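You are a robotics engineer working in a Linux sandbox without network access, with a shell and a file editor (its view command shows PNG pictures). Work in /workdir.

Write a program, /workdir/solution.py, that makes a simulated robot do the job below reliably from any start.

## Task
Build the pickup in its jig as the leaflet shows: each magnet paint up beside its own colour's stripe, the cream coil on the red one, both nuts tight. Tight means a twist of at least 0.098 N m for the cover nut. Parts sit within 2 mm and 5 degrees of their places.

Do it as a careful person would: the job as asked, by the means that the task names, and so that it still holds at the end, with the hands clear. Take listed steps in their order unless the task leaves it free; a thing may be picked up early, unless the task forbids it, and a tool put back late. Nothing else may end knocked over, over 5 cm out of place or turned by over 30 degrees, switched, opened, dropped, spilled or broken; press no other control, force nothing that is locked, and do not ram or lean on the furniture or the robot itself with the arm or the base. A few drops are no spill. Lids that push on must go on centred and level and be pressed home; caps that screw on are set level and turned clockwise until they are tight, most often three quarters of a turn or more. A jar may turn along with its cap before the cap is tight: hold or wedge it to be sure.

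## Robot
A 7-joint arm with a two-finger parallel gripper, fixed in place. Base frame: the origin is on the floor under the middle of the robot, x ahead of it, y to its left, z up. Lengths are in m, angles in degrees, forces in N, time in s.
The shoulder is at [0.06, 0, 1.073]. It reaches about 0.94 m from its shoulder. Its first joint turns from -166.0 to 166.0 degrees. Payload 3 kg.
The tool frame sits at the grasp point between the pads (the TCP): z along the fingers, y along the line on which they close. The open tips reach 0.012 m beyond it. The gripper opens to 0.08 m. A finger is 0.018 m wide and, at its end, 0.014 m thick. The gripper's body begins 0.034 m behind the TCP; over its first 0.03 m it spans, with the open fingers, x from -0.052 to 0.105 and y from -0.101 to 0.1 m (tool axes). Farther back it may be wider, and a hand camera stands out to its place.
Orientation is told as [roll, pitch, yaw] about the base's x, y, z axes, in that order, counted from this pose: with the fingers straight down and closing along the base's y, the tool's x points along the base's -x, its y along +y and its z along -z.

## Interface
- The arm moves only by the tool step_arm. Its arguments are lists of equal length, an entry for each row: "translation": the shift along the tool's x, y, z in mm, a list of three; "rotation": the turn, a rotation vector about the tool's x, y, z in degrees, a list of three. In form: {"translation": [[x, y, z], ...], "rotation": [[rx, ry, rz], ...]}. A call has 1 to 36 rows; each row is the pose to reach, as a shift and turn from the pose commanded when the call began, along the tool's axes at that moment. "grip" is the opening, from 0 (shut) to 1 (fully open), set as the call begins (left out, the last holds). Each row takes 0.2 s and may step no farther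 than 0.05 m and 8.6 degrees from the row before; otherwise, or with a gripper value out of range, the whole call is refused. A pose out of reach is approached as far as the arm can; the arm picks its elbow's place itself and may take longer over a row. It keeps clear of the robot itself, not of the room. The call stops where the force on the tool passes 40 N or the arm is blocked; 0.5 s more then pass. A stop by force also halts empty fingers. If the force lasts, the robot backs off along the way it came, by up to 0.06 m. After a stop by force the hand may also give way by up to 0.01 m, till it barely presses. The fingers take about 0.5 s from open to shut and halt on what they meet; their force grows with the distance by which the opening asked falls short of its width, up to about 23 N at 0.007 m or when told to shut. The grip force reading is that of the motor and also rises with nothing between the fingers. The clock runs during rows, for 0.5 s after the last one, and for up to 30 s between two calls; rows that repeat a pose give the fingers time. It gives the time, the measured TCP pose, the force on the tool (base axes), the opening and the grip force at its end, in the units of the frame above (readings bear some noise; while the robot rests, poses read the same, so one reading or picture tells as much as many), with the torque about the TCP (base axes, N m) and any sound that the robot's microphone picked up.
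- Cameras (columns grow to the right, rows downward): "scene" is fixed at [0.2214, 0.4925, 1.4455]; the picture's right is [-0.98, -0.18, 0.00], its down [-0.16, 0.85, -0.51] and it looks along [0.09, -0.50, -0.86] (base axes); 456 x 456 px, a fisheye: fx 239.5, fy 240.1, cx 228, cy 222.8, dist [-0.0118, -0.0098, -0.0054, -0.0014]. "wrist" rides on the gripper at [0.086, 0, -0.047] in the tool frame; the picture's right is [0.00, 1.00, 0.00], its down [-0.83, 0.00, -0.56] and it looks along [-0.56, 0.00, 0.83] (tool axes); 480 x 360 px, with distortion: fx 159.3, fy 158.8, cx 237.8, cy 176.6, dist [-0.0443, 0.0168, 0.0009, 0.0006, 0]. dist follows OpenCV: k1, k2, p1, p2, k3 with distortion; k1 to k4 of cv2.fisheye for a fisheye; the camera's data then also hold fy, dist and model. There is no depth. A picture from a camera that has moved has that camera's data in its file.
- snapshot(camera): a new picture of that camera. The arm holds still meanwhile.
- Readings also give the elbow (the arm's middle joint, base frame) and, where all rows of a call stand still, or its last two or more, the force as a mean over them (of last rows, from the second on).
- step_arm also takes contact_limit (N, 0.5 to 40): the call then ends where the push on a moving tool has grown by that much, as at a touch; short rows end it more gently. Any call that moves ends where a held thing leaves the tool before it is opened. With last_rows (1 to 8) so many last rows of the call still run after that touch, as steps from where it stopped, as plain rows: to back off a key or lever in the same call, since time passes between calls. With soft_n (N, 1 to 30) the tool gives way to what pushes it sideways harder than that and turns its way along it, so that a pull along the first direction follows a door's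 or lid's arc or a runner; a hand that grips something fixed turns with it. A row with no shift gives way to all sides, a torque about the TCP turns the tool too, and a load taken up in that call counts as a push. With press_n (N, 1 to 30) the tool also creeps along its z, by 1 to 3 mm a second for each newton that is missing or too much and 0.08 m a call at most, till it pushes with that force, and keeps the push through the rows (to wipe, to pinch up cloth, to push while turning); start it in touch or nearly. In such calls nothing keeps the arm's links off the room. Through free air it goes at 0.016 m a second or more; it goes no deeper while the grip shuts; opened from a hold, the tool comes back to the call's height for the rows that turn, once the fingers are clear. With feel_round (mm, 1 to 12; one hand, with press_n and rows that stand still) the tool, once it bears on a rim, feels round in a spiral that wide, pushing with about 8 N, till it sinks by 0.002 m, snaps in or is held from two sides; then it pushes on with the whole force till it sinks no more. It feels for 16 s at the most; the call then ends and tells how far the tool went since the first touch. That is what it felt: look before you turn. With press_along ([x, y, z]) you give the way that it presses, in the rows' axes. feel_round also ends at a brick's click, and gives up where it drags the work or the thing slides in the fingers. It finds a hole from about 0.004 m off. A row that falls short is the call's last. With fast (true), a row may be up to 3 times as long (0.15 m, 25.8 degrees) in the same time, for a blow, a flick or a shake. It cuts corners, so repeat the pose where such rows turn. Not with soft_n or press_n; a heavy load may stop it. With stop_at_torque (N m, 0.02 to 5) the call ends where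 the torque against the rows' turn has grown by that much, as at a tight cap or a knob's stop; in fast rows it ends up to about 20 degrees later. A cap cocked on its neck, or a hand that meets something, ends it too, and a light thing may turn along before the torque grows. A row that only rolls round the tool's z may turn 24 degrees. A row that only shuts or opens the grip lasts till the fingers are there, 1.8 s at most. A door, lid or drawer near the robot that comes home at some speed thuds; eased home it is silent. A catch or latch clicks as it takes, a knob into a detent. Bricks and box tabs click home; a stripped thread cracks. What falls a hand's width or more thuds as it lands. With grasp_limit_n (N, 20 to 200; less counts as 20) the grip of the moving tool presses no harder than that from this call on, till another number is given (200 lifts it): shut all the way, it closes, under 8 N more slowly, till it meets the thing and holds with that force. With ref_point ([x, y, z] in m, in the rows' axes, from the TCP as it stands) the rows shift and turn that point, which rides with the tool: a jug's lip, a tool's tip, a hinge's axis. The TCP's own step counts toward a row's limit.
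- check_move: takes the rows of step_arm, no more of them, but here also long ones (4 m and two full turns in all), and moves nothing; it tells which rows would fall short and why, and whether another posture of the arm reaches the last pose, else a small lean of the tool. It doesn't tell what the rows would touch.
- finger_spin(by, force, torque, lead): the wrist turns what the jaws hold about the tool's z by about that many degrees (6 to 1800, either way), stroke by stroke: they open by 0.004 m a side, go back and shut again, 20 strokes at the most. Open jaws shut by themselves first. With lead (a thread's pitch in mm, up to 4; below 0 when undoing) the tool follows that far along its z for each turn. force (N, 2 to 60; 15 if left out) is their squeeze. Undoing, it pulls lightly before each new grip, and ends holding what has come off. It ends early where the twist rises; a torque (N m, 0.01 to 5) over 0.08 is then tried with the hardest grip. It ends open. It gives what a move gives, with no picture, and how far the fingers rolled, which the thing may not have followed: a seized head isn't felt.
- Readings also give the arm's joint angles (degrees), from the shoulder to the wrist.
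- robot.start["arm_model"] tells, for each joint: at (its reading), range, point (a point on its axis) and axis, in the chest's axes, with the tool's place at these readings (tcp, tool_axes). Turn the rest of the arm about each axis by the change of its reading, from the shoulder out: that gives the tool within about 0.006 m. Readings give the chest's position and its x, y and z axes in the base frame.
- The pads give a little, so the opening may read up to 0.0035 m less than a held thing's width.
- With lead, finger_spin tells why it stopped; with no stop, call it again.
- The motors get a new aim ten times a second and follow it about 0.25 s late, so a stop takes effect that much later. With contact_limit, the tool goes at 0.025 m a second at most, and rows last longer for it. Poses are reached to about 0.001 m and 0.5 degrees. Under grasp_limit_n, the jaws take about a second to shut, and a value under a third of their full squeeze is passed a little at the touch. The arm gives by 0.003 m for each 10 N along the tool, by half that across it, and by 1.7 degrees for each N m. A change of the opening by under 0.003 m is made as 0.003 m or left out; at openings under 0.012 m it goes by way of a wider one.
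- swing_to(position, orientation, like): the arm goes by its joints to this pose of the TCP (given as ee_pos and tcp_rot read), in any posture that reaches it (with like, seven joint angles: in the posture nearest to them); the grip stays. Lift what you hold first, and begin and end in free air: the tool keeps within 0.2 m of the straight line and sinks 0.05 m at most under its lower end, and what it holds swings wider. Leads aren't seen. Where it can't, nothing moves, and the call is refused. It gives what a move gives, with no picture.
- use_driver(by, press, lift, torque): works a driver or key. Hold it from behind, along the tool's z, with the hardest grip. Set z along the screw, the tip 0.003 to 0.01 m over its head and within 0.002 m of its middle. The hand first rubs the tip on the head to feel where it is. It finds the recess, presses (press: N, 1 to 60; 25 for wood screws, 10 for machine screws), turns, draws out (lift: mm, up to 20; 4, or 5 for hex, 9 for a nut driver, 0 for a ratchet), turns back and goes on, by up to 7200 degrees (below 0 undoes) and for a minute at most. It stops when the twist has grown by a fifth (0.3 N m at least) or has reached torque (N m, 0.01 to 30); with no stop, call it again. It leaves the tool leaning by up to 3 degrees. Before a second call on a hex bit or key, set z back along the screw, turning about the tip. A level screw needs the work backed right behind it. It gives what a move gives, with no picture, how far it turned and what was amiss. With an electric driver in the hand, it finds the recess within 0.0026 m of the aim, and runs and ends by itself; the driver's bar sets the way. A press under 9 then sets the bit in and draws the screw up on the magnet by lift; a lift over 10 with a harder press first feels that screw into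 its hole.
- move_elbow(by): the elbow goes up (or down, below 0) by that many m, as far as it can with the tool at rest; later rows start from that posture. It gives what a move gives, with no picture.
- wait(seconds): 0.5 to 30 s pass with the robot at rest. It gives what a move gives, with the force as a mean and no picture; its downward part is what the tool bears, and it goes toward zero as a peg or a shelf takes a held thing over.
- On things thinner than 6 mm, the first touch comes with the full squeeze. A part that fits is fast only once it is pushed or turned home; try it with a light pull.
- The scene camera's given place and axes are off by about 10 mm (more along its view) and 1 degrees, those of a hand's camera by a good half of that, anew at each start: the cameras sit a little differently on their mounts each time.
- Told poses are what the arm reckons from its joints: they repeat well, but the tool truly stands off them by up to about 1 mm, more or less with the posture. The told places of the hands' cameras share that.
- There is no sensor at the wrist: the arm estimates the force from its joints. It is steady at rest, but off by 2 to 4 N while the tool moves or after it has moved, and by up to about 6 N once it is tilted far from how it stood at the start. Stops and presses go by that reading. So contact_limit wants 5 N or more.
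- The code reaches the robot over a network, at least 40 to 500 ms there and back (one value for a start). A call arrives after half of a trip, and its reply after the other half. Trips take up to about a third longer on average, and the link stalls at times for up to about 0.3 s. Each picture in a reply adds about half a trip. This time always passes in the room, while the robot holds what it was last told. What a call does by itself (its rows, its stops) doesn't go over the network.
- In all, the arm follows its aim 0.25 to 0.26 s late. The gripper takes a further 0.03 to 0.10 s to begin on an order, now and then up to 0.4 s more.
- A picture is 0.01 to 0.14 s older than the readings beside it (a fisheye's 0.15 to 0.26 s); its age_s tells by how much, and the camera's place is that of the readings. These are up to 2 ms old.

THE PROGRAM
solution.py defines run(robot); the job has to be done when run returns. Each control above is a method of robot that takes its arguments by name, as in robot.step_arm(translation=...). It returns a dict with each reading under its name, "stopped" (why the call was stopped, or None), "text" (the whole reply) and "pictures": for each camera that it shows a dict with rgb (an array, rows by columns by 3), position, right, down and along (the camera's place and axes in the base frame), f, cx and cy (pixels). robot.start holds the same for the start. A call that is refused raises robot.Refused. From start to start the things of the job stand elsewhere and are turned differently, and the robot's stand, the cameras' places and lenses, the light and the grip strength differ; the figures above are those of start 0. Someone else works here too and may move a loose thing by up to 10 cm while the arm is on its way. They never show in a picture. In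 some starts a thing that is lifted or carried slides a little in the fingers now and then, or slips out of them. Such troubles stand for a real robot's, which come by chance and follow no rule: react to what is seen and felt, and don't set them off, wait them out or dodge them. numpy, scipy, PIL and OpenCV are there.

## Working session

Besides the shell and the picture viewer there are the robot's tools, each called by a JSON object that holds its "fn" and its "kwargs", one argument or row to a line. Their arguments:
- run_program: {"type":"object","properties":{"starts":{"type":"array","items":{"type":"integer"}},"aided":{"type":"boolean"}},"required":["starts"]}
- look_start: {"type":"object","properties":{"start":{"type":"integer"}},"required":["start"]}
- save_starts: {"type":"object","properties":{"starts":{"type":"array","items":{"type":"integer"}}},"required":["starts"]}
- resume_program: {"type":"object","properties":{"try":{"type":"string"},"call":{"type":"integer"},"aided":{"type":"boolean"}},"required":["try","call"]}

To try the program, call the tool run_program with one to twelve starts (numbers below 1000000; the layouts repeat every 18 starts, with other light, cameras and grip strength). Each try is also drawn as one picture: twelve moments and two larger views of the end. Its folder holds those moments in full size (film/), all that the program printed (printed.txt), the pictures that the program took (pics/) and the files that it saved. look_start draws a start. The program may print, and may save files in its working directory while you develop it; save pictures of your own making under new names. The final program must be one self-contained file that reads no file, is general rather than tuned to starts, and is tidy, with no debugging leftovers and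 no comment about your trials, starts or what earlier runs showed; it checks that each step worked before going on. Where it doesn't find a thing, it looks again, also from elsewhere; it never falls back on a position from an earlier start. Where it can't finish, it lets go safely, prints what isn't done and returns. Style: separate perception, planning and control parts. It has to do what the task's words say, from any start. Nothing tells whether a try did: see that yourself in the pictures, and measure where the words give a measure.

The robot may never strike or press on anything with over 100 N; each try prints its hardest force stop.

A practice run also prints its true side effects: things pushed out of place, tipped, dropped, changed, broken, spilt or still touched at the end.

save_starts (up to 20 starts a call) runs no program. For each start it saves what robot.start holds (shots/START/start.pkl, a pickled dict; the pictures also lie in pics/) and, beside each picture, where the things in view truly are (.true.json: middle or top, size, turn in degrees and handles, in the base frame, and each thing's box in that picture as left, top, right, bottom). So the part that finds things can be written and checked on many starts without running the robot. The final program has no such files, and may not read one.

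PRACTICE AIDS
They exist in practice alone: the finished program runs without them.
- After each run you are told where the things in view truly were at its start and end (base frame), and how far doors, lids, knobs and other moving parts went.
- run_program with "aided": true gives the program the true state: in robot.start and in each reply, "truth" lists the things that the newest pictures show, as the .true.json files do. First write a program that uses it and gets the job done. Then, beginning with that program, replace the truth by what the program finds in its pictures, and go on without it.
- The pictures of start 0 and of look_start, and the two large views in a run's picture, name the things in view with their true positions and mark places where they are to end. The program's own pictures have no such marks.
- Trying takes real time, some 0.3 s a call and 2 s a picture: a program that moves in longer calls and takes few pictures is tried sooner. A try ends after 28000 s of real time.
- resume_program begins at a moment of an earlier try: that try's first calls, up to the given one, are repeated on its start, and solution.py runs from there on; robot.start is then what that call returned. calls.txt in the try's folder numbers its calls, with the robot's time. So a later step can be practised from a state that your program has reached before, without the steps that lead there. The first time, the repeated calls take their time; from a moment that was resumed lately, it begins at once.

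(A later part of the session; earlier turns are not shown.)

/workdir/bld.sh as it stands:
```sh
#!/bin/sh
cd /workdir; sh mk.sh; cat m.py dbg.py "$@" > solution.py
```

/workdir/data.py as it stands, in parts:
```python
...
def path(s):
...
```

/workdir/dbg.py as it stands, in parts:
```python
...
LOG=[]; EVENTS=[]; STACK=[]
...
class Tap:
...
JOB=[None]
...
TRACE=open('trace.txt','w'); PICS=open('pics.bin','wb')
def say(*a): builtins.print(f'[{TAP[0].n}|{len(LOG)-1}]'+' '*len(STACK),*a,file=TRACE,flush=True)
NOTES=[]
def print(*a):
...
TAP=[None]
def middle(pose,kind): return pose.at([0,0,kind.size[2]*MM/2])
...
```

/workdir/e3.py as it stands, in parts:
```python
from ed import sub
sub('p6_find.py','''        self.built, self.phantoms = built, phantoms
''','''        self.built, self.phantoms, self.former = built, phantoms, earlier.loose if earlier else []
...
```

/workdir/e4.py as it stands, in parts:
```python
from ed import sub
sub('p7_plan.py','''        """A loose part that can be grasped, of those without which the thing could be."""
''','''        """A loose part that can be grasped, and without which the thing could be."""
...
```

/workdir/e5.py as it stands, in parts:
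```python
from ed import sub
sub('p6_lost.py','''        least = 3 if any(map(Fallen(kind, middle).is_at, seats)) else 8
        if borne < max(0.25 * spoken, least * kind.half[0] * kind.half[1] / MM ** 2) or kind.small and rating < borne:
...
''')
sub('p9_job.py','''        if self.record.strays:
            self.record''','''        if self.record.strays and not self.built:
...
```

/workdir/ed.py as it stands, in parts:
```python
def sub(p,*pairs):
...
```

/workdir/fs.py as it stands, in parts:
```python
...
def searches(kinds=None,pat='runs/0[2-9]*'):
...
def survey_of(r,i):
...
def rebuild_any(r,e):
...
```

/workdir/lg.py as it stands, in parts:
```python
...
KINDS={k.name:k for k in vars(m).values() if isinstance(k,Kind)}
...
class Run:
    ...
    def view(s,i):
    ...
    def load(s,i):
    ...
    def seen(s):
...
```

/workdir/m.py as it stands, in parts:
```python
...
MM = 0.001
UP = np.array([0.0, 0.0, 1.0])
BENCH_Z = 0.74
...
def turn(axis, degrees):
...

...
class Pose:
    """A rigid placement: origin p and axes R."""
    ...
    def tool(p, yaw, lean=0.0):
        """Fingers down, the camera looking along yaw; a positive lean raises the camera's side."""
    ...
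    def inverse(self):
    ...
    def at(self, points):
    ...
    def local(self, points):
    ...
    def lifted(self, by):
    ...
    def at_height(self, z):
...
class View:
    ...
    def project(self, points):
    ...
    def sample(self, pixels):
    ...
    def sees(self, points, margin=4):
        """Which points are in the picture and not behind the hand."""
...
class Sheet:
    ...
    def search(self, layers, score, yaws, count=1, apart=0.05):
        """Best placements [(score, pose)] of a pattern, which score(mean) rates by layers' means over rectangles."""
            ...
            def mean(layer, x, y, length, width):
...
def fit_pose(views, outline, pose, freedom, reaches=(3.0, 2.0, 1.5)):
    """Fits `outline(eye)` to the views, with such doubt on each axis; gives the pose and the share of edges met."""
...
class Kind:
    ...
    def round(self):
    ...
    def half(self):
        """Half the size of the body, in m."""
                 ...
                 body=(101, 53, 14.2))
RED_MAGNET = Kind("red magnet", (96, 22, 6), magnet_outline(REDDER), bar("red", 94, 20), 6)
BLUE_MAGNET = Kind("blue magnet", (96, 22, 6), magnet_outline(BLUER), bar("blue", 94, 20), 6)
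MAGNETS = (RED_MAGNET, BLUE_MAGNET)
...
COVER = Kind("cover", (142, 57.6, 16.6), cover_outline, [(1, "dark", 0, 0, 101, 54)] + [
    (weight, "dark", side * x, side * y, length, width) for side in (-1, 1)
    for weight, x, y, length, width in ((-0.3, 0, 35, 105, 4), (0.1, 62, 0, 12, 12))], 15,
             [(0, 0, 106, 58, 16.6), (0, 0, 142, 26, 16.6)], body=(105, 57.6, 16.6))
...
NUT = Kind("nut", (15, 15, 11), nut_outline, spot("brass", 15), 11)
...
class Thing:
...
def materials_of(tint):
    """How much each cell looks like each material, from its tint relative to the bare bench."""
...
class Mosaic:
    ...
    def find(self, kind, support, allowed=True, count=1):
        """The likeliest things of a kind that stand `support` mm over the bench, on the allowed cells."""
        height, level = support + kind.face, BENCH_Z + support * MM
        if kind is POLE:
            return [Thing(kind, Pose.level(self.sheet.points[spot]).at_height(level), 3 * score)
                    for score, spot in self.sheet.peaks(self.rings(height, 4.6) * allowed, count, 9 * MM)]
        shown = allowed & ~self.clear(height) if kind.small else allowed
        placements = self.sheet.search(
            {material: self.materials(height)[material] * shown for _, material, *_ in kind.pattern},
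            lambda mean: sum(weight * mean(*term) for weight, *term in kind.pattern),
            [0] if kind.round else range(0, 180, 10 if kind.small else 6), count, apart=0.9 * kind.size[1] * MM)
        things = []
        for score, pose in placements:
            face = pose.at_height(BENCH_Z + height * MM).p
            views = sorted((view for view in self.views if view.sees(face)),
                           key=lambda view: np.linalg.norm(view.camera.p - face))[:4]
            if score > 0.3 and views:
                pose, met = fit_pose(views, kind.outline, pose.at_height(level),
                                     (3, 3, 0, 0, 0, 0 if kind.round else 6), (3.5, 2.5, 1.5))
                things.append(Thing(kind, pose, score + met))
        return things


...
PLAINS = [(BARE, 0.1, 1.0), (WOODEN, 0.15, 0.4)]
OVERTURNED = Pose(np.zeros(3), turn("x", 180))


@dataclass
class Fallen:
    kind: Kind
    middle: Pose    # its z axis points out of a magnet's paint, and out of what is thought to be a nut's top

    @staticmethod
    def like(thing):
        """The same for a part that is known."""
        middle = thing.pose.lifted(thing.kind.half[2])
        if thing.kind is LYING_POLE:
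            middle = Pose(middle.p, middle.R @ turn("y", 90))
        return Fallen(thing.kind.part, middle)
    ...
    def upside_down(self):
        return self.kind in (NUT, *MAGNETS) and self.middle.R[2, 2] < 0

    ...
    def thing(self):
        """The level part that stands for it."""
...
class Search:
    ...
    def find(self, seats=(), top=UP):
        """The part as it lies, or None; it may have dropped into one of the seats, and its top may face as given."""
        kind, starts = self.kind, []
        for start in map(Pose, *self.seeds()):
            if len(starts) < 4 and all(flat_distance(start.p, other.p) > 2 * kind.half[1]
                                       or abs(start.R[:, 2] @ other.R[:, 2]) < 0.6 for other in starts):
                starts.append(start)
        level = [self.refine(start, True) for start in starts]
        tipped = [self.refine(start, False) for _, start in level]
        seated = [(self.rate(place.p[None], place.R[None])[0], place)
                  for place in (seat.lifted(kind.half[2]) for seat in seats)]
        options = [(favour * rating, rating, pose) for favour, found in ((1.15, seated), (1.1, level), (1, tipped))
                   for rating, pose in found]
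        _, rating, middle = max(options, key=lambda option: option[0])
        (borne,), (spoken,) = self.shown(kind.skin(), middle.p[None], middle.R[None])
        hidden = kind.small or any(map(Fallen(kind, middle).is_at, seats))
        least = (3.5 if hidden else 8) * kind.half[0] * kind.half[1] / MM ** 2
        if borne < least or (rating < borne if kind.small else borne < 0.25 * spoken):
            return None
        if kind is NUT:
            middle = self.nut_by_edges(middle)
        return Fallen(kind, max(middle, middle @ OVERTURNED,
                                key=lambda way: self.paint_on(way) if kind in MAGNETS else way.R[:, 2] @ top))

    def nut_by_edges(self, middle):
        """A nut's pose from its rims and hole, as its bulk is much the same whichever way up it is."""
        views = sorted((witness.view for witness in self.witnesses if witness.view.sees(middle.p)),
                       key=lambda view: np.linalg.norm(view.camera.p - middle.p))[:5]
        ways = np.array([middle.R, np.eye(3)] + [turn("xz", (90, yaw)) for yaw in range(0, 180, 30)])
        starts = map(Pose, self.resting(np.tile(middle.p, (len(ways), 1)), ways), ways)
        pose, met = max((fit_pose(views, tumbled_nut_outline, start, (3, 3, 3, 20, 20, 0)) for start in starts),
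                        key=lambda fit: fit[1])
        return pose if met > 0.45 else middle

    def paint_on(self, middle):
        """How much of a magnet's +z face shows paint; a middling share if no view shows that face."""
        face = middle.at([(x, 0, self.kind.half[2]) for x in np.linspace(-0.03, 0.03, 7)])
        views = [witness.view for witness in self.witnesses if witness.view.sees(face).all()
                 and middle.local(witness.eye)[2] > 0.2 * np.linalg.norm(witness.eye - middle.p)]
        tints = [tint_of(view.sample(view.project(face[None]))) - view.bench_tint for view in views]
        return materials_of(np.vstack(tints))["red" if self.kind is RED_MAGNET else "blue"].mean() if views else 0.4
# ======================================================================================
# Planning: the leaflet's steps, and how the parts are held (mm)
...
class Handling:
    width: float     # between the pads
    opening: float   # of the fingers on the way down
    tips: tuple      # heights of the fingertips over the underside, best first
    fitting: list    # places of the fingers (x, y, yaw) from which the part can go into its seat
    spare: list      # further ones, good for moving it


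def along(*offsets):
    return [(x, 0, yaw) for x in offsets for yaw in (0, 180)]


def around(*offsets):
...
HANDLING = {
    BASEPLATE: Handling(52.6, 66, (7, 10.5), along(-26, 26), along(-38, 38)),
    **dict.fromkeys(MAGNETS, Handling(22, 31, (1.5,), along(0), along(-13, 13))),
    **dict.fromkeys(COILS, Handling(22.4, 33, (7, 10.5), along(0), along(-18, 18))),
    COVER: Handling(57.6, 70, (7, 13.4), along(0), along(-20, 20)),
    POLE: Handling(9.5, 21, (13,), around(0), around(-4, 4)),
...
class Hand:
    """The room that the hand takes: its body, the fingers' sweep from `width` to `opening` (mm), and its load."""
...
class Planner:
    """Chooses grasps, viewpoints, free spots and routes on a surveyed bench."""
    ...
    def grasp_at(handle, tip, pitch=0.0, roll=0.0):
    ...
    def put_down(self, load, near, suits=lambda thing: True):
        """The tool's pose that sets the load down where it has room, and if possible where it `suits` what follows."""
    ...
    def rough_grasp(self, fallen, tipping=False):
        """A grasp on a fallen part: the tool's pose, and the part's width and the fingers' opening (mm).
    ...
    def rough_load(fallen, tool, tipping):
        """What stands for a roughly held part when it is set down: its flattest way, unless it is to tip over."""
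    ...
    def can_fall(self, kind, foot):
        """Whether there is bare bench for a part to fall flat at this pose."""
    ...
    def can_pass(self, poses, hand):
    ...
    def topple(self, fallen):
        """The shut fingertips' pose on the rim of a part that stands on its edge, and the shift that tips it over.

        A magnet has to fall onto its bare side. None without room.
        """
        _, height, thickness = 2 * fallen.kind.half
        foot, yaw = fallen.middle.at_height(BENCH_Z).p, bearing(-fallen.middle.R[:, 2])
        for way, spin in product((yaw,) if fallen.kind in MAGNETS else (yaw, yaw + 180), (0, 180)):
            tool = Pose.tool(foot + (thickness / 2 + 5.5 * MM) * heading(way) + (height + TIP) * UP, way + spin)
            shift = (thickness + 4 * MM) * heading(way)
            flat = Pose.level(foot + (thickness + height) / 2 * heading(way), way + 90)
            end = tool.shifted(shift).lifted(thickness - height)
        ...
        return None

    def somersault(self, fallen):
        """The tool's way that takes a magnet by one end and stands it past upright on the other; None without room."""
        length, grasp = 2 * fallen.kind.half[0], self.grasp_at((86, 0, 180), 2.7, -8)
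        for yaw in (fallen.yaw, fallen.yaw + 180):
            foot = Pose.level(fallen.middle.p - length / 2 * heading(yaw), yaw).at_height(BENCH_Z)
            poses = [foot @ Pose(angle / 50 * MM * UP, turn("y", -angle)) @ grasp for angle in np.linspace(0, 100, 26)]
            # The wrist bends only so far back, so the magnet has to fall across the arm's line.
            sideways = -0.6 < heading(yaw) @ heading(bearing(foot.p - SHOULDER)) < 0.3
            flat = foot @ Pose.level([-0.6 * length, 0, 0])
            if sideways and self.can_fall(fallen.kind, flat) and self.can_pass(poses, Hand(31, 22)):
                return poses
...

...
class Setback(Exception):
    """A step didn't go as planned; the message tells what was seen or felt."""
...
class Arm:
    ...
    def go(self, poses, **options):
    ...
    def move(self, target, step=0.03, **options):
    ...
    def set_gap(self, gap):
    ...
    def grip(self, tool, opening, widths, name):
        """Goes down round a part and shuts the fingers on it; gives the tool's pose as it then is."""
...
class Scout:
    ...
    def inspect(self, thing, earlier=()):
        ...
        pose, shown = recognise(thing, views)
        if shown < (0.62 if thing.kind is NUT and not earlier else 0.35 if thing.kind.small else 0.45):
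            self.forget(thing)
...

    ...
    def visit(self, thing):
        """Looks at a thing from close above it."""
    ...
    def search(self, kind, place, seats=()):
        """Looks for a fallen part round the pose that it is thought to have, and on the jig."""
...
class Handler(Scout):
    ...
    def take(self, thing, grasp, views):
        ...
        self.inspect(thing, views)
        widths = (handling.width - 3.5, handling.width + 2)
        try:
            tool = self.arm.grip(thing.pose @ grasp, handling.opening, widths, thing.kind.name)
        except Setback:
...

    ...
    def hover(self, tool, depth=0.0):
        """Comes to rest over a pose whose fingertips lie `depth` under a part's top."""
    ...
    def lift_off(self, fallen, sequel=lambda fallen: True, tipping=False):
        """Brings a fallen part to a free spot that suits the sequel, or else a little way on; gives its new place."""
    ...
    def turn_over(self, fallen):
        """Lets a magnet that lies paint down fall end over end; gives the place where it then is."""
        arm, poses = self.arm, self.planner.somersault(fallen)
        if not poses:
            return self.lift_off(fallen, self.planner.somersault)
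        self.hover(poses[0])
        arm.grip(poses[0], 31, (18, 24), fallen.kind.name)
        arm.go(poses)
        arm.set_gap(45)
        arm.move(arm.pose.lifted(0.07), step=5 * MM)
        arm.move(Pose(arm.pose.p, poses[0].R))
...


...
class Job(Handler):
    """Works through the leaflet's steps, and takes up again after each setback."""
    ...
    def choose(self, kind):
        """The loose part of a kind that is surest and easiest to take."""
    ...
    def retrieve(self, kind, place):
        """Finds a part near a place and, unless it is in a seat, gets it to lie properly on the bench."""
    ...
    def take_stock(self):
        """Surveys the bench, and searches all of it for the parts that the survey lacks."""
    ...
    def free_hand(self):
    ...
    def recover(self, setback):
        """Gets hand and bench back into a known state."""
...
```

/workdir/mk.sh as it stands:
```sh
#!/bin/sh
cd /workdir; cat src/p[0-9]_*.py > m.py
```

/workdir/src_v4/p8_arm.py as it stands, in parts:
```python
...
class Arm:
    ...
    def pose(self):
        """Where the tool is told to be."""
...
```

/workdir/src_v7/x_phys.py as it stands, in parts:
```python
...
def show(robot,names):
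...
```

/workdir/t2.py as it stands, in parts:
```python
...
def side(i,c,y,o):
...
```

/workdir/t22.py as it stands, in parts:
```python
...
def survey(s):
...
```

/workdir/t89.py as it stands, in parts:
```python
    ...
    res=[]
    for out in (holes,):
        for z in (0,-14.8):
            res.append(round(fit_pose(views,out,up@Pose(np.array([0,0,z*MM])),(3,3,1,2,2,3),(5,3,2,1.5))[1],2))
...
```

View /workdir/v/a.png

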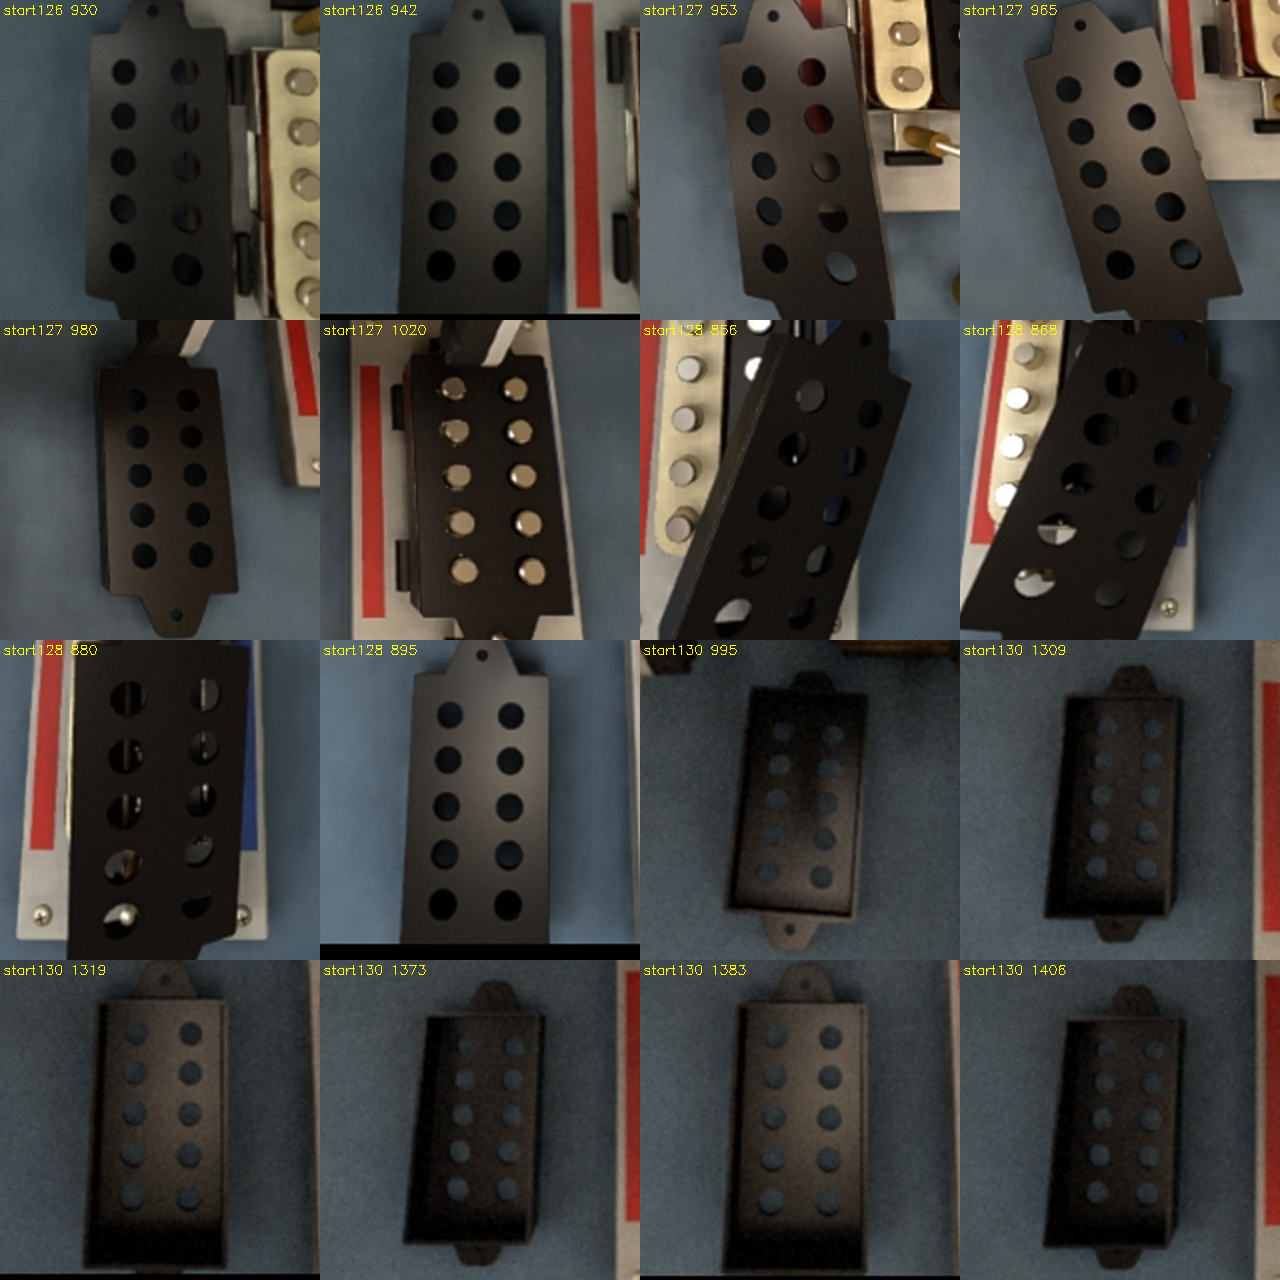

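```bash
cd /workdir && sed -i 's/for out in (holes,):/for out in (holes,holes2):/; s/for z in (0,-14.8):/for z in (0,):/' t89.py && python3 t89.py; cat ed.py; cat xwood.py | head -40
```

```text
051_start126 930 askew False true tilt 5 [0.99, 0.99, 0.87]
051_start126 942 upright True true tilt 0 [1.0, 1.0, 0.88]
052_start127 953 askew False true tilt 27 [0.97, 0.98, 0.91]
052_start127 965 askew False true tilt 12 [1.0, 1.0, 0.9]
052_start127 980 upright True true tilt 0 [0.99, 1.0, 0.95]
052_start127 1020 upright False true tilt 0 [0.44, 0.5, 0.53]
052_start128 856 askew False true tilt 29 [0.26, 0.23, 0.41]
052_start128 868 askew False true tilt 29 [0.77, 0.87, 0.79]
052_start128 880 askew False true tilt 21 [0.79, 0.86, 0.79]
052_start128 895 upright True true tilt 0 [1.0, 1.0, 0.91]
052_start130 995 upright True true tilt 180 [0.32, 0.41, 0.42]
052_start130 1309 upright True true tilt 180 [0.31, 0.43, 0.42]
052_start130 1319 upright True true tilt 180 [0.34, 0.43, 0.44]
052_start130 1373 upright True true tilt 180 [0.35, 0.49, 0.45]
052_start130 1383 upright True true tilt 180 [0.31, 0.43, 0.44]
052_start130 1406 upright True true tilt 180 [0.37, 0.43, 0.46]
052_start130 1416 upright True true tilt 180 [0.33, 0.41, 0.44]
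def sub(p,*pairs):
    p='/workdir/'+(p if p=='dbg.py' else 'src/'+p); s=open(p).read()
    for a,b in zip(pairs[::2],pairs[1::2]):
        assert a in s,(p,a); s=s.replace(a,b)
    open(p,'w').write(s)

def run(robot):
    np.set_printoptions(suppress=True, precision=4, linewidth=200)
    TAP[0]=Tap(robot); j=JOB[0]=Job(TAP[0]); arm=j.arm
    try:
        j.recover(Setback('start'))
        for n,kind in enumerate([BLACK_COIL,POLE,NUT,POLE,POLE,NUT,POLE,CREAM_COIL]):
          try:
            seat=next(s for s in j.todo if s.kind is kind)
            j.fetch(seat); load=arm.load
            if kind in COILS:
                spot=j.planner.put_down(load,j.planner.bench.at([0.1,-0.13,0]))
                for attempt in range(1):
                    t=spot.lifted(0.03); j.travel(t)
                    t=Pose(t.p,t.R@turn('x',38)); t=j.planner.above(t.lifted(-0.02),Hand(arm.gap+10,arm.gap),0).lifted(0.004); arm.move(t)
            else:
                base=j.survey.of_kind(HOLDER if n%4!=0 else REST)[0]
                tool=j.planner.tool_at(base.pose@Pose.level(RNG.uniform(-1,1,3)*(0.06,0.02,0)),kind,load.pose.inverse())
                t=Pose(np.r_[tool.p[:2],BENCH_Z+0.03],turn('z',RNG.normal()*15)@tool.R@turn('y',RNG.choice([-25,25])))
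                t=j.planner.above(t,Hand(arm.gap+10,arm.gap,load=load),0).lifted(0.003)
                j.travel(t)
            say('DROP',kind.name,(j.jig.local((t@load.pose).p)*1000).round())
            arm.set_gap(arm.gap+12); place=arm.pose@load.pose; j.let_go(30)
            j.retrieve(kind,place)
            j.take_stock() if n in (1,4) else None
          except Setback as e:
            print('Setback',e); j.free_hand()
    except Exception: traceback.print_exc(file=TRACE); NOTES.append('CRASH')
    finally:
        PICS.close(); pickle.dump((LOG,EVENTS),open('log.pkl','wb')); builtins.print(NOTES)
```

```bash
cd /workdir && cat src/p2_view.py | sed -n 1,75p; python3 - <<'E'
from lg import *
import os
v=[]
for d in sorted(glob.glob('runs/0[2-9]*')):
    if not os.path.exists(d+'/log.pkl'): continue
    try: r=Run('/workdir/'+d)
    except Exception: continue
    v+=[(round(s['shown'],2),s['n'],d[-8:]) for s in r.seen() if s['kind'] is COVER and s['n']==1]
print(sorted(v)[:30],len(v))
E
```

```text
# ======================================================================================
# Perception: pictures
# ======================================================================================

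@dataclass(frozen=True)
class Mount:
    """What is known of how the hand camera sits, beyond what its pictures' data tell."""
    told_at: np.ndarray = field(default_factory=CAMERA_AT.copy)       # its told place in the tool's frame
    error: Pose = field(default_factory=lambda: Pose(np.zeros(3)))    # the true camera in the told one's frame
    lift: float = 0.0                                                 # the arm's true height over the told one


class View:
    """A picture with its camera and, for the hand camera, the tool's pose."""

    def __init__(self, picture, mount=Mount(), gap=FULL_GAP):
        self.lens = picture
        self.gap = gap
        self.rgb = picture["rgb"].astype(np.float32)
        left, _, right = np.linalg.svd(np.array([picture[k] for k in ("right", "down", "along")], float).T)
        self.told = Pose(np.array(picture["position"], float), left @ right)
        self.remount(mount)

    def remount(self, mount):
        told = self.told.lifted(mount.lift)
        self.tool = told @ Pose(mount.told_at, CAMERA_AXES).inverse()
        self.camera = told @ mount.error

    def project(self, points):
        q = self.camera.local(points)
        depth = np.maximum(q[..., 2], 1e-4)
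        x, y = q[..., 0] / depth, q[..., 1] / depth
        r2 = x * x + y * y
        if self.lens["model"] == "fisheye":
            theta = np.arctan(np.sqrt(r2))
            bent = theta * (1 + sum(k * theta ** (2 * i + 2) for i, k in enumerate(self.lens["dist"])))
            x, y = (c * bent / np.sqrt(r2 + 1e-12) for c in (x, y))
        else:
            k1, k2, p1, p2, k3 = self.lens["dist"]
            radial = 1 + r2 * (k1 + r2 * (k2 + r2 * k3))
            x, y = (x * radial + 2 * p1 * x * y + p2 * (r2 + 2 * x * x),
                    y * radial + p1 * (r2 + 2 * y * y) + 2 * p2 * x * y)
        pixels = np.stack([self.lens["f"] * x + self.lens["cx"], self.lens["fy"] * y + self.lens["cy"]], -1)
        return np.clip(pixels, -5000, 5000)

    def sample(self, pixels):
        pixels = pixels.astype(np.float32)
        return cv2.remap(self.rgb, pixels[..., 0], pixels[..., 1], cv2.INTER_CUBIC, borderMode=cv2.BORDER_REPLICATE)

    @cached_property
    def bench_tint(self):
        """Tint of the bare bench, which is the bluer part of what lies before the camera."""
        middle = Pose.level(self.camera.p + 0.1 * self.camera.R[:, 2]).at_height(BENCH_Z)
        colours, seen = Sheet(middle, 0.25, 0.25, 5 * MM).lay(self)
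        tints = tint_of(colours)[seen]
        warmth = tints[:, 1] - tints[:, 2]
        return np.median(tints[warmth <= np.quantile(warmth, 0.3)], 0).astype(np.float32)

    def sees(self, points, margin=4):
        """Which points are in the picture and not behind the hand."""
        pixels = self.project(points)
        height, width = self.rgb.shape[:2]
        seen = ((pixels > margin) & (pixels < (width - 1 - margin, height - 1 - margin))).all(-1)
        if self.lens["model"] == "fisheye":
            return seen & (np.hypot(pixels[..., 0] - width / 2, pixels[..., 1] - height / 2) < 0.55 * width)
        eye = self.tool.local(self.camera.p)
        ray = self.tool.local(points) - eye
        ray = np.where(np.abs(ray) < 1e-9, 1e-9, ray)
        half = self.gap / 2
        hand = [((-0.04, -0.11, -0.08), (0.024, 0.11, -0.031))]
        for side in (-1, 1):
            hand += [((-0.011, side * (half - 0.002), -0.012), (0.011, side * (half + 0.016), TIP + 0.002)),
                     ((-0.013, side * (half - 0.001), -0.04), (0.013, side * (half + 0.028), -0.006))]
        for one, other in hand:
            a, b = (np.array(one) - eye) / ray, (np.array(other) - eye) / ray
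[(0.23, 1, 'tart1044'), (0.44, 1, 'start130'), (0.44, 1, 'start130'), (0.46, 1, 'start130'), (0.47, 1, 'start130'), (0.47, 1, 'start130'), (0.47, 1, 'start130'), (0.47, 1, 'start130'), (0.47, 1, 'start130'), (0.48, 1, 'start130'), (0.48, 1, 'start130'), (0.48, 1, 'start130'), (0.48, 1, 'start130'), (0.49, 1, 'start130'), (0.49, 1, 'start130'), (0.5, 1, 'start130'), (0.5, 1, 'start130'), (0.5, 1, 'start130'), (0.51, 1, 'start130'), (0.65, 1, '0_start1'), (0.79, 1, 'start130'), (0.79, 1, 'tart1025'), (0.8, 1, '6_start4'), (0.82, 1, 'tart1080'), (0.83, 1, 'start126'), (0.84, 1, 'start126'), (0.86, 1, 'start126'), (0.86, 1, 'tart1024'), (0.86, 1, 'tart1079'), (0.87, 1, '5_start2')] 73
```

```bash
cd /workdir && sed -n 75,172p src/p2_view.py; sed -n 1,107p src/p1_camera.py | head -40
```

```text
            a, b = (np.array(one) - eye) / ray, (np.array(other) - eye) / ray
            enter, leave = np.minimum(a, b).max(-1), np.maximum(a, b).min(-1)
            seen &= ~((enter < leave) & (enter > 0) & (enter < 1))
        return seen


def tint_of(rgb):
    """Log brightness, redness and blueness; exposure and colour cast only add constants to these."""
    red, green, blue = np.moveaxis(np.log(np.maximum(rgb, 0) + 8.0), -1, 0)
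    return np.stack([(red + green + blue) / 3, red - green, blue - green], -1)


def ramp(value, low, high):
    return np.clip((value - low) / (high - low), 0.0, 1.0).astype(np.float32)


class Sheet:
    """A level grid in the plane of `frame`, on which pictures are laid out as if seen from above."""

    def __init__(self, frame, half_x, half_y, cell):
        self.frame, self.cell = frame, cell
        self.x, self.y = (np.arange(-count, count + 1) * cell
                          for count in (2 * round(half_x / cell / 2), 2 * round(half_y / cell / 2)))
        x, y = np.meshgrid(self.x, self.y)
        self.points = frame.at(np.stack([x, y, np.zeros_like(x)], -1))

    def lay(self, view, z=None):
        """The picture's colours at height z, and where it shows anything."""
        knots = self.points[::4, ::4] + (0 if z is None else z - self.frame.p[2]) * UP
        coarse = np.dstack([view.project(knots), view.sees(knots)]).astype(np.float32)
        fine = cv2.warpAffine(coarse, 4 * np.eye(2, 3), (len(self.x), len(self.y)))
        return view.sample(fine[..., :2]), fine[..., 2] > 0.6

    def index(self, points):
        """Column and row (fractional) of points."""
        local = self.frame.local(points)
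        return np.stack([(local[..., 0] - self.x[0]) / self.cell, (local[..., 1] - self.y[0]) / self.cell], -1)

    def cells(self, index):
        """The nearest cells to such columns and rows, for looking up a layer."""
        return tuple(np.clip(index[..., k] + 0.5, 0, len(ticks) - 1).astype(int)
                     for k, ticks in ((1, self.y), (0, self.x)))

    def search(self, layers, score, yaws, count=1, apart=0.05):
        """Best placements [(score, pose)] of a pattern, which score(mean) rates by layers' means over rectangles."""
        shape = self.points.shape[:2]
        size = int(np.hypot(*shape)) + 1
        centre = np.array(shape[::-1]) / 2 - 0.5
        best, best_yaw = np.full(shape, -np.inf, np.float32), np.zeros(shape, np.float32)
        for yaw in yaws:
            spin = cv2.getRotationMatrix2D(tuple(centre), float(yaw), 1.0)
            spin[:, 2] += size / 2 - centre
            turned = {}

            def mean(layer, x, y, length, width):
                if layer not in turned:
                    turned[layer] = cv2.warpAffine(layers[layer].astype(np.float32), spin, (size, size))
                box = tuple(2 * int(side * MM / self.cell / 2) + 1 for side in (length, width))
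                shift = (-round(y * MM / self.cell), -round(x * MM / self.cell))
                return np.roll(cv2.blur(turned[layer], box), shift, (0, 1))

            rated = cv2.warpAffine(score(mean).astype(np.float32), spin, shape[::-1],
                                   flags=cv2.INTER_LINEAR | cv2.WARP_INVERSE_MAP)
            best_yaw[rated > best] = yaw
            best = np.maximum(best, rated)
        return [(value, Pose.level(self.points[spot], self.frame.yaw + best_yaw[spot]))
                for value, spot in self.peaks(best, count, apart)]

    def covered(self, pose, length, width):
        """The cells under a rectangle (mm) centred on the pose."""
        corners = np.array([(-1, -1, 0), (1, -1, 0), (1, 1, 0), (-1, 1, 0)]) * (length, width, 0) * MM / 2
        cells = np.zeros(self.points.shape[:2], np.uint8)
        outline = np.round(16 * self.index(Pose.level(pose.p, pose.yaw).at(corners))).astype(np.int32)
        return cv2.fillConvexPoly(cells, outline, 1, shift=4) > 0

    def blank(self):
        return np.zeros(self.points.shape[:2], bool)

    def shrunk(self, cells, radius):
        return cv2.erode(cells.astype(np.uint8), self.disc(radius)) > 0

    def opened(self, cells, radius):
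        """The cells without their parts that are too narrow for a disc."""
        return cv2.morphologyEx(cells.astype(np.uint8), cv2.MORPH_OPEN, self.disc(radius)) > 0

    def disc(self, radius):
        cells = 2 * round(radius / self.cell) + 1
        return cv2.getStructuringElement(cv2.MORPH_ELLIPSE, (cells, cells))

    def peaks(self, rated, count, apart):
        rated, found = rated.copy(), []
        for _ in range(count):
            spot = np.unravel_index(np.argmax(rated), rated.shape)
            found.append((float(rated[spot]), spot))
            cv2.circle(rated, (int(spot[1]), int(spot[0])), round(apart / self.cell), -1e9, -1)
        return found


"""Builds the five-string pickup in its jig, following the leaflet.

The file has four parts: geometry of the work, perception, planning and control.
Lengths are in metres and angles in degrees, in the robot's base frame unless stated.
"""
from contextlib import suppress
from copy import copy
from dataclasses import dataclass, field, replace
from functools import cache, cached_property, lru_cache
from itertools import product

import cv2
import numpy as np
from scipy import ndimage
from scipy.optimize import least_squares
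from scipy.spatial import KDTree
from scipy.spatial.transform import Rotation

MM = 0.001
UP = np.array([0.0, 0.0, 1.0])
BENCH_Z = 0.74
SHOULDER = np.array([0.06, 0.0, 1.073])

# The hand: nominal camera mount (columns: right, down, along) and fingers, in the tool frame.
CAMERA_AT = np.array([0.086, 0.0, -0.047])
CAMERA_AXES = Rotation.from_euler("y", -34.15, degrees=True).as_matrix() @ np.array(
    [[0.0, -1.0, 0.0], [1.0, 0.0, 0.0], [0.0, 0.0, 1.0]])
FINGERS_DOWN = np.diag([-1.0, 1.0, -1.0])
TIP = 12.3 * MM
TOUCH = 0.7 * MM    # shut fingertips meet a thing this much before TIP says
FULL_GAP = 0.08


def turn(axis, degrees):
    return Rotation.from_euler(axis, degrees, degrees=True).as_matrix()


def wrap(angle, period=360.0):
    return (angle + period / 2) % period - period / 2
```

```bash
cd /workdir && python3 - <<'E'
from ed import sub
sub('p2_view.py','''def tint_of(rgb):''','''def nearest_views(views, point, count):
    """Of the views that show a point, the nearest ones."""
    return sorted((view for view in views if view.sees(point)),
                  key=lambda view: np.linalg.norm(view.camera.p - point))[:count]


def tint_of(rgb):''')
sub('p6_find.py','''            face = pose.at_height(BENCH_Z + height * MM).p
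            views = sorted((view for view in self.views if view.sees(face)),
                           key=lambda view: np.linalg.norm(view.camera.p - face))[:4]
''','''            views = nearest_views(self.views, pose.at_height(BENCH_Z + height * MM).p, 4)
''')
sub('p6_lost.py','''OVERTURNED = Pose(np.zeros(3), turn("x", 180))
''','''OVERTURNED = Pose(np.zeros(3), turn("x", 180))
SIDED = (*MAGNETS, COVER, NUT)    # the kinds that can lie flat and yet be upside down
''',
'''    middle: Pose    # its z axis points out of a magnet's paint, and out of what is thought to be a nut's top''',
'''    middle: Pose    # its z axis points out of what is thought to be its top''',
'''self.kind in (NUT, *MAGNETS) and self.middle.R[2, 2] < 0''','''self.kind in SIDED and self.middle.R[2, 2] < 0''',
'''        return Fallen(kind, max(middle, middle @ OVERTURNED,
                                key=lambda way: self.paint_on(way) if kind in MAGNETS else way.R[:, 2] @ top))
''','''        return Fallen(kind, max(middle, middle @ OVERTURNED, key=lambda way: (self.topness(way), way.R[:, 2] @ top)))
''',
'''        views = sorted((witness.view for witness in self.witnesses if witness.view.sees(middle.p)),
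                       key=lambda view: np.linalg.norm(view.camera.p - middle.p))[:5]
''','''        views = nearest_views([witness.view for witness in self.witnesses], middle.p, 5)
''',
'''    def paint_on(self, middle):
        """How much of a magnet's +z face shows paint; a middling share if no view shows that face."""
        face = middle.at([(x, 0, self.kind.half[2]) for x in np.linspace(-0.03, 0.03, 7)])
''','''    def topness(self, middle):
        """How well the +z face passes for a magnet's paint or the cover's top; middling where that doesn't show."""
        kind = self.kind
        face = middle.at([(x, 0, kind.half[2]) for x in np.linspace(-0.03, 0.03, 7)])
''',
'''        tints = [tint_of(view.sample(view.project(face[None]))) - view.bench_tint for view in views]
        return materials_of(np.vstack(tints))["red" if self.kind is RED_MAGNET else "blue"].mean() if views else 0.4
''','''        if views and kind in MAGNETS:
            tints = [tint_of(view.sample(view.project(face[None]))) - view.bench_tint for view in views]
            return materials_of(np.vstack(tints))["red" if kind is RED_MAGNET else "blue"].mean()
        if views and kind is COVER and Fallen(kind, middle).on_bench:
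            foot = middle @ Pose(-kind.half[2] * UP)
            return fit_pose(nearest_views(views, middle.p, 4), kind.outline, foot, (3, 3, 1, 2, 2, 3))[1] ** 2
        return 0.4
''')
sub('p7_plan.py','''    spare: list      # further ones, good for moving it
''','''    spare: list      # further ones, good for moving it

    @property
    def widths(self):
        """The least and the most that the opening reads on a good grip."""
        return self.width - 3.5, self.width + 2
''',
'''        A magnet has to fall onto its bare side. None without room.''','''        The part has to fall onto its underside, if that matters. None without room.''',
'''(yaw,) if fallen.kind in MAGNETS else (yaw, yaw + 180)''','''(yaw,) if fallen.kind in SIDED else (yaw, yaw + 180)''',
'''        """The tool's way that takes a magnet by one end and stands it past upright on the other; None without room."""
        length, grasp = 2 * fallen.kind.half[0], self.grasp_at((86, 0, 180), 2.7, -8)
''','''        """The tool's way that takes a part by one end and stands it past upright on the other; None without room."""
        kind, handling, length = fallen.kind, HANDLING[fallen.kind], fallen.kind.size[0] * MM
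        grasp = self.grasp_at(((length / 2 + kind.half[0]) / MM - 10, 0, 180), handling.tips[0] + 1.2, -8)
''',
'''so the magnet has to fall across''','''so the part has to fall across''',
'''            if sideways and self.can_fall(fallen.kind, flat) and self.can_pass(poses, Hand(31, 22)):''',
'''            if sideways and self.can_fall(kind, flat) and self.can_pass(poses, Hand(handling.opening, handling.width)):''')
sub('p9_job.py','''0.62 if thing.kind is NUT and not earlier''','''0.62 if thing.kind in (NUT, COVER) and not earlier''',
'''        widths = (handling.width - 3.5, handling.width + 2)
''','',
'''handling.opening, widths, thing.kind.name)''','''handling.opening, handling.widths, thing.kind.name)''',
'''        """Lets a magnet that lies paint down fall end over end; gives the place where it then is."""
        arm, poses = self.arm, self.planner.somersault(fallen)
''','''        """Lets a part that lies upside down fall end over end; gives the place where it then is."""
        arm, handling, poses = self.arm, HANDLING[fallen.kind], self.planner.somersault(fallen)
''',
'''arm.grip(poses[0], 31, (18, 24), fallen.kind.name)''','''arm.grip(poses[0], handling.opening, handling.widths, fallen.kind.name)''',
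'''        arm.set_gap(45)
''','''        arm.set_gap(handling.width + 23)
''')
E
sh mk.sh; awk 'length>120' m.py; cat > t90.py <<'E'
from fs import *
for r,e in searches(['cover','red magnet','blue magnet'],'runs/05[0-9]*'):
    o=rebuild_any(r,e)
    if not o or not e[8]: continue
    X,tr,idx=o
    mid=Pose(e[8][0],e[8][1])
    up=max(mid,mid@OVERTURNED,key=lambda w:w.R[2,2])
    print(r.dir[-12:],e[1],e[3],Fallen(X.kind,mid).lie,Fallen(X.kind,mid).on_bench,'true tilt',tr and tr[-1]['tilt'],'%.2f %.2f'%(X.topness(up),X.topness(up@OVERTURNED)))
    if e[3]=='cover' and tr and tr[-1]['tilt']==180:
        S=survey_of(r,e[1]); S.things=[Thing(KINDS[n],Pose(p,R),b) for n,p,R,b,_ in e[5]]
        P=Planner(S,[]); f=Fallen(COVER,up@OVERTURNED); t=time.time()
        s=P.somersault(f); print('   somersault',s is not None, r.jig.local(f.middle.p))
        if not s:
            g=P.rough_grasp(f); tool=g[0]; load=P.rough_load(f,tool,False); middle=(tool@load.pose).inverse()@f.middle
            ok=[]
            def suits(th):
                x=P.somersault(Fallen(COVER,th.pose@middle)); ok.append(x is not None); return x
            pd=P.put_down(load,f.middle.p,suits); print('   put',pd and r.jig.local(pd.p),len(ok),any(ok),'%.1f s'%(time.time()-t))
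E
python3 t90.py
```

```text
051_start123 134 red magnet upright True true tilt 0 1.00 0.40
051_start123 169 red magnet upright True true tilt 0 1.00 0.40
051_start123 186 red magnet upright True true tilt 0 1.00 0.40
051_start123 219 blue magnet upright True true tilt 0 0.99 0.40
051_start123 257 blue magnet upright True true tilt 0 1.00 0.40
051_start124 114 red magnet upright False true tilt 170 0.00 0.40
051_start124 129 red magnet upright True true tilt 180 0.00 0.40
051_start124 144 red magnet upright True true tilt 180 0.00 0.40
051_start124 153 red magnet upright True true tilt 0 1.00 0.40
051_start124 191 red magnet upright True true tilt 0 1.00 0.40
051_start124 224 blue magnet upright False true tilt 30 1.00 0.40
051_start124 239 blue magnet sideways True true tilt 90 0.00 1.00
051_start124 251 blue magnet upright True true tilt 0 0.98 0.40
051_start125 165 red magnet upright True true tilt 0 1.00 0.40
051_start125 214 red magnet upright True true tilt 0 1.00 0.40
051_start125 275 blue magnet upright True true tilt 0 0.99 0.40
051_start125 321 blue magnet upright True true tilt 0 0.98 0.40
051_start125 338 blue magnet upright True true tilt 0 0.98 0.40
051_start125 353 blue magnet upright True true tilt 180 0.00 0.40
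051_start125 365 blue magnet upright True true tilt 180 0.00 0.40
051_start125 380 blue magnet upright True true tilt 180 0.00 0.40
051_start125 393 blue magnet upright True true tilt 0 0.97 0.40
051_start126 139 red magnet upright False true tilt 18 1.00 0.40
051_start126 154 red magnet upright True true tilt 0 1.00 0.40
051_start126 202 blue magnet upright True true tilt 0 0.97 0.40
051_start126 240 blue magnet upright True true tilt 0 1.00 0.40
051_start126 930 cover askew False true tilt 5 0.40 0.40
051_start126 942 cover upright True true tilt 0 0.77 0.40
052_start127 139 red magnet upright True true tilt 180 0.00 0.40
052_start127 151 red magnet upright True true tilt 180 0.00 0.40
052_start127 163 red magnet upright True true tilt 180 0.00 0.40
052_start127 175 red magnet upright True true tilt 180 0.00 0.40
052_start127 187 red magnet upright True true tilt 180 0.00 0.40
052_start127 199 red magnet upright True true tilt 180 0.00 0.40
052_start127 225 red magnet upright True true tilt 180 0.00 0.40
052_start127 235 red magnet upright True true tilt 180 0.00 0.40
052_start127 248 red magnet upright True true tilt 0 1.00 0.40
052_start127 275 blue magnet upright False true tilt 15 1.00 0.40
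052_start127 287 blue magnet upright True true tilt 0 0.98 0.40
052_start127 322 blue magnet upright True true tilt 0 0.98 0.40
052_start127 953 cover askew False true tilt 27 0.40 0.40
052_start127 965 cover askew False true tilt 12 0.40 0.40
052_start127 980 cover upright True true tilt 0 0.90 0.40
052_start127 1020 cover upright False true tilt 0 0.40 0.40
052_start128 119 red magnet upright True true tilt 0 1.00 0.40
052_start128 157 red magnet upright True true tilt 0 1.00 0.40
052_start128 172 red magnet upright True true tilt 0 1.00 0.40
052_start128 856 cover askew False true tilt 29 0.40 0.40
052_start128 868 cover askew False true tilt 29 0.40 0.40
052_start128 880 cover askew False true tilt 21 0.40 0.40
052_start128 895 cover upright True true tilt 0 0.84 0.40
052_start129 177 red magnet askew False true tilt 16 1.00 0.40
052_start129 189 red magnet upright False true tilt 6 1.00 0.40
052_start129 204 red magnet upright True true tilt 0 1.00 0.40
052_start129 258 blue magnet askew False true tilt 164 0.00 0.40
052_start129 270 blue magnet askew False true tilt 171 0.00 0.40
052_start129 285 blue magnet upright True true tilt 180 0.00 0.40
052_start129 300 blue magnet upright True true tilt 180 0.00 0.40
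052_start129 313 blue magnet upright True true tilt 0 0.98 0.40
052_start130 146 red magnet askew False true tilt 90 0.00 0.40
052_start130 158 red magnet sideways True true tilt 90 0.00 0.14
052_start130 170 red magnet upright True true tilt 0 1.00 0.40
052_start130 205 red magnet upright True true tilt 0 1.00 0.40
052_start130 222 red magnet upright True true tilt 0 1.00 0.40
052_start130 995 cover upright True true tilt 180 0.16 0.40
   somersault False [-0.041 -0.143 -0.004]
   put [-0.015 -0.165  0.007] 1 True 0.3 s
052_start130 1309 cover upright True true tilt 180 0.18 0.40
   somersault False [ 0.    -0.121 -0.004]
   put [ 0.    -0.165  0.007] 12 True 0.5 s
052_start130 1319 cover upright True true tilt 180 0.19 0.40
   somersault False [-0.    -0.12  -0.004]
   put [ 0.    -0.165  0.007] 12 True 0.5 s
052_start130 1373 cover upright True true tilt 180 0.19 0.40
   somersault False [ 0.015 -0.121 -0.004]
   put [ 0.015 -0.165  0.007] 17 True 0.5 s
052_start130 1383 cover upright True true tilt 180 0.20 0.40
   somersault False [ 0.013 -0.121 -0.004]
   put [ 0.015 -0.165  0.007] 17 True 0.6 s
052_start130 1406 cover upright True true tilt 180 0.20 0.40
   somersault False [ 0.014 -0.121 -0.004]
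   put [ 0.015 -0.165  0.007] 17 True 0.5 s
052_start130 1416 cover upright True true tilt 180 0.20 0.40
   somersault False [ 0.014 -0.121 -0.004]
   put [ 0.015 -0.165  0.007] 17 True 0.5 s
```

```bash
cd /workdir && awk -F'[|\\]]' '$2>=128 && $2<=250' runs/052_start127/trace.txt | cut -c1-220 | head -120
```

```text
[300|128]     gap 21.4 N 33.2 grasp [ 0.   0.  13.8] tilt 0
[302|128] DROP red magnet [-110.   -2.   65.]
[303|128] Setback: dropped
[303|128] recover
[306|128]  retrieve
[327|138]      FOUND red magnet [-111.  -38.   -9.] upright z [ 0. -0. -1.] bench True down True | true [ 0.   1.5 -0. ] tilt 180 yaw 0
[327|138]   turn_over
[327|138]    lift_off
[327|138]     drag
[331|139]          ! step_arm stopped in row 12: the force on the tool changed by as much as was ask F [0.0, 0.5, 0.5] gap 0.0 []
[332|140]       lower off [ 0.43 -0.06  3.02]
[332|140]      touch -0.2
[333|140]        ! step_arm stopped in row 13: the force on the tool passed its limit at 42 N (the F [-1.5, 7.2, -4.9] gap 0.0 []
[357|150]      FOUND red magnet [-108.  -35.   -9.] upright z [ 0. -0. -1.] bench True down True | true [-1.5  1.1 -0. ] tilt 180 yaw 0
[357|150]   turn_over
[357|150]    lift_off
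[357|150]     drag
[361|151]          ! step_arm stopped in row 12: the force on the tool changed by as much as was ask F [0.2, 1.7, 3.4] gap 0.0 []
[362|152]       lower off [0.56 0.   3.15]
[362|152]      touch -0.0
[363|152]        ! step_arm stopped in row 12: the force on the tool passed its limit at 42 N (the F [0.2, 1.0, 1.9] gap 0.0001 []
[387|162]      FOUND red magnet [-109.  -42.   -9.] upright z [ 0. -0. -1.] bench True down True | true [-0.2  0.5 -0. ] tilt 180 yaw 1
[387|162]   turn_over
[387|162]    lift_off
[387|162]     drag
[391|163]          ! step_arm stopped in row 12: the force on the tool changed by as much as was ask F [2.6, 0.4, 0.8] gap 0.0 []
[392|164]       lower off [0.28 0.29 3.08]
[392|164]      touch -0.1
[393|164]        ! step_arm stopped in row 12: the force on the tool passed its limit at 42 N (the F [0.7, 5.8, -2.6] gap 0.0 []
[417|174]      FOUND red magnet [-108.  -44.   -9.] upright z [ 0. -0. -1.] bench True down True | true [-0.5  0.5 -0. ] tilt 180 yaw 0
[417|174]   turn_over
[417|174]    lift_off
[417|174]     drag
[421|175]          ! step_arm stopped in row 12: the force on the tool passed its limit at 40 N (the F [0.9, 1.6, -1.7] gap 0.0 []
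[422|176]       lower off [0.84 0.18 3.25]
[422|176]      touch 0.1
[447|186]      FOUND red magnet [-104.  -66.   -9.] upright z [ 0. -0. -1.] bench True down True | true [-0.3  0.7 -0. ] tilt 180 yaw 0
[447|186]   turn_over
[447|186]    lift_off
[447|186]     drag
[451|187]          ! step_arm stopped in row 12: the force on the tool changed by as much as was ask F [0.4, 1.4, 1.4] gap 0.0 []
[452|188]       lower off [ 0.06 -0.18  3.19]
[452|188]      touch -0.0
[477|198]      FOUND red magnet [-88. -90.  -9.] upright z [ 0. -0. -1.] bench True down True | true [-0.2  0.2 -0. ] tilt 180 yaw -1
[477|198]   turn_over
[477|198]    lift_off
[482|200]     lower off [0.15 0.13 0.04]
[485|201]     set_down
[487|202]        held red magnet [-1.2 -0.7 -0.2] tilt 180 vs 0 yaw 179
[488|202]         ! step_arm stopped in row 7: the force on the tool changed by as much as was aske F [1.0, 2.4, 0.4] gap 0.0214 []
[489|203]         held red magnet [-1.2  0.1 -0.1] tilt 180 vs 0 yaw 180
[489|203]      lower off [0.51 0.52 0.42]
[492|203]  look_over_bench
[492|203]   straighten_arm
[539|224]  [('cover', 57, 93, -12, 2.01), ('cream', 166, -155, -12, 2.05), ('black', 218, 24, -12, 1.87), ('blue ', -222, 60, 2, 1.83), ('magne', -221, 33, -12, 1.69), ('nut', 133, 29, -12, 2.0), ('nut', 307, 153, -12, 1
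[539|224]    FOUND red magnet [ -16. -150.   -9.] upright z [ 0.  0. -1.] bench True down True | true [ 0.4  0.3 -0. ] tilt 180 yaw 0
[539|224]  retrieve
[560|234]      FOUND red magnet [ -15. -150.   -9.] upright z [ 0.  0. -1.] bench True down True | true [-0.4  0.6 -0. ] tilt 180 yaw 0
[560|234]   turn_over
[565|236]    lower off [ 0.57 -0.74 -0.55]
[593|247]      FOUND red magnet [ -84. -150.   -9.] upright z [0. 0. 1.] bench True down False | true [-0.9  1.5 -0. ] tilt 0 yaw 0
[593|247]   visit red magnet[ -84. -150.  -12.]b3.00
[595|248]       seen red magnet 1 shown 0.88 moved [-0.1  1.1] 0.7 | true [-0.9  0.5  0. ] -0.5 tilt 0
[595|248] fetch red magnet(0, -12.8, 2)
[595|248]  visit red magnet[ -85. -149.  -12.]b3.00
[597|249]      seen red magnet 1 shown 0.90 moved [-0.1  0.1] 0.0 | true [-0.7  0.4  0. ] -0.5 tilt 0
[599|250]       seen red magnet 2 shown 0.93 moved [ 0. -0.] -0.0 | true [-0.8  0.4  0. ] -0.5 tilt 0
```

```bash
cd /workdir && cat > xcov.py <<'E'

def run(robot):
    np.set_printoptions(suppress=True, precision=4, linewidth=200)
    TAP[0]=Tap(robot); j=JOB[0]=Job(TAP[0]); arm=j.arm
    try:
        j.recover(Setback('start'))
        for n in range(2):
          try:
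            cover=j.choose(COVER); j.visit(cover); j.survey.things.remove(cover)
            f=Fallen.like(cover)
            if not j.planner.somersault(f): f=Fallen(COVER,j.lift_off(f,j.planner.somersault)); f=j.search(COVER,f.middle)
            poses=j.planner.somersault(f)
            say('poses',poses is not None)
            j.hover(poses[0]); arm.grip(poses[0],70,(50,62),'cover')
            last=poses[-1]; d=poses[-2].inverse()@last
            poses=[p.lifted(0.002) for p in poses]+[last@d,last@d@d,last@d@d@d]
            arm.go(poses); arm.set_gap(80); arm.move(arm.pose.lifted(0.07),step=5*MM); arm.move(Pose(arm.pose.p,poses[0].R))
            place=Pose(2*poses[-1].p-f.middle.p)
            say('FLIPPED')
            if n==0: j.retrieve(COVER,place)
            else:
                j.take_stock()
                for k in range(3):
                    try: j.visit(j.choose(COVER)); break
                    except Missing as e: print('Setback',e); j.recover(e)
          except Setback as e:
            print('Setback',e); j.free_hand()
    except Exception: traceback.print_exc(file=TRACE); NOTES.append('CRASH')
    finally:
        PICS.close(); pickle.dump((LOG,EVENTS),open('log.pkl','wb')); builtins.print(NOTES)
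E
sh bld.sh xcov.py
```

```text
(no output)
```

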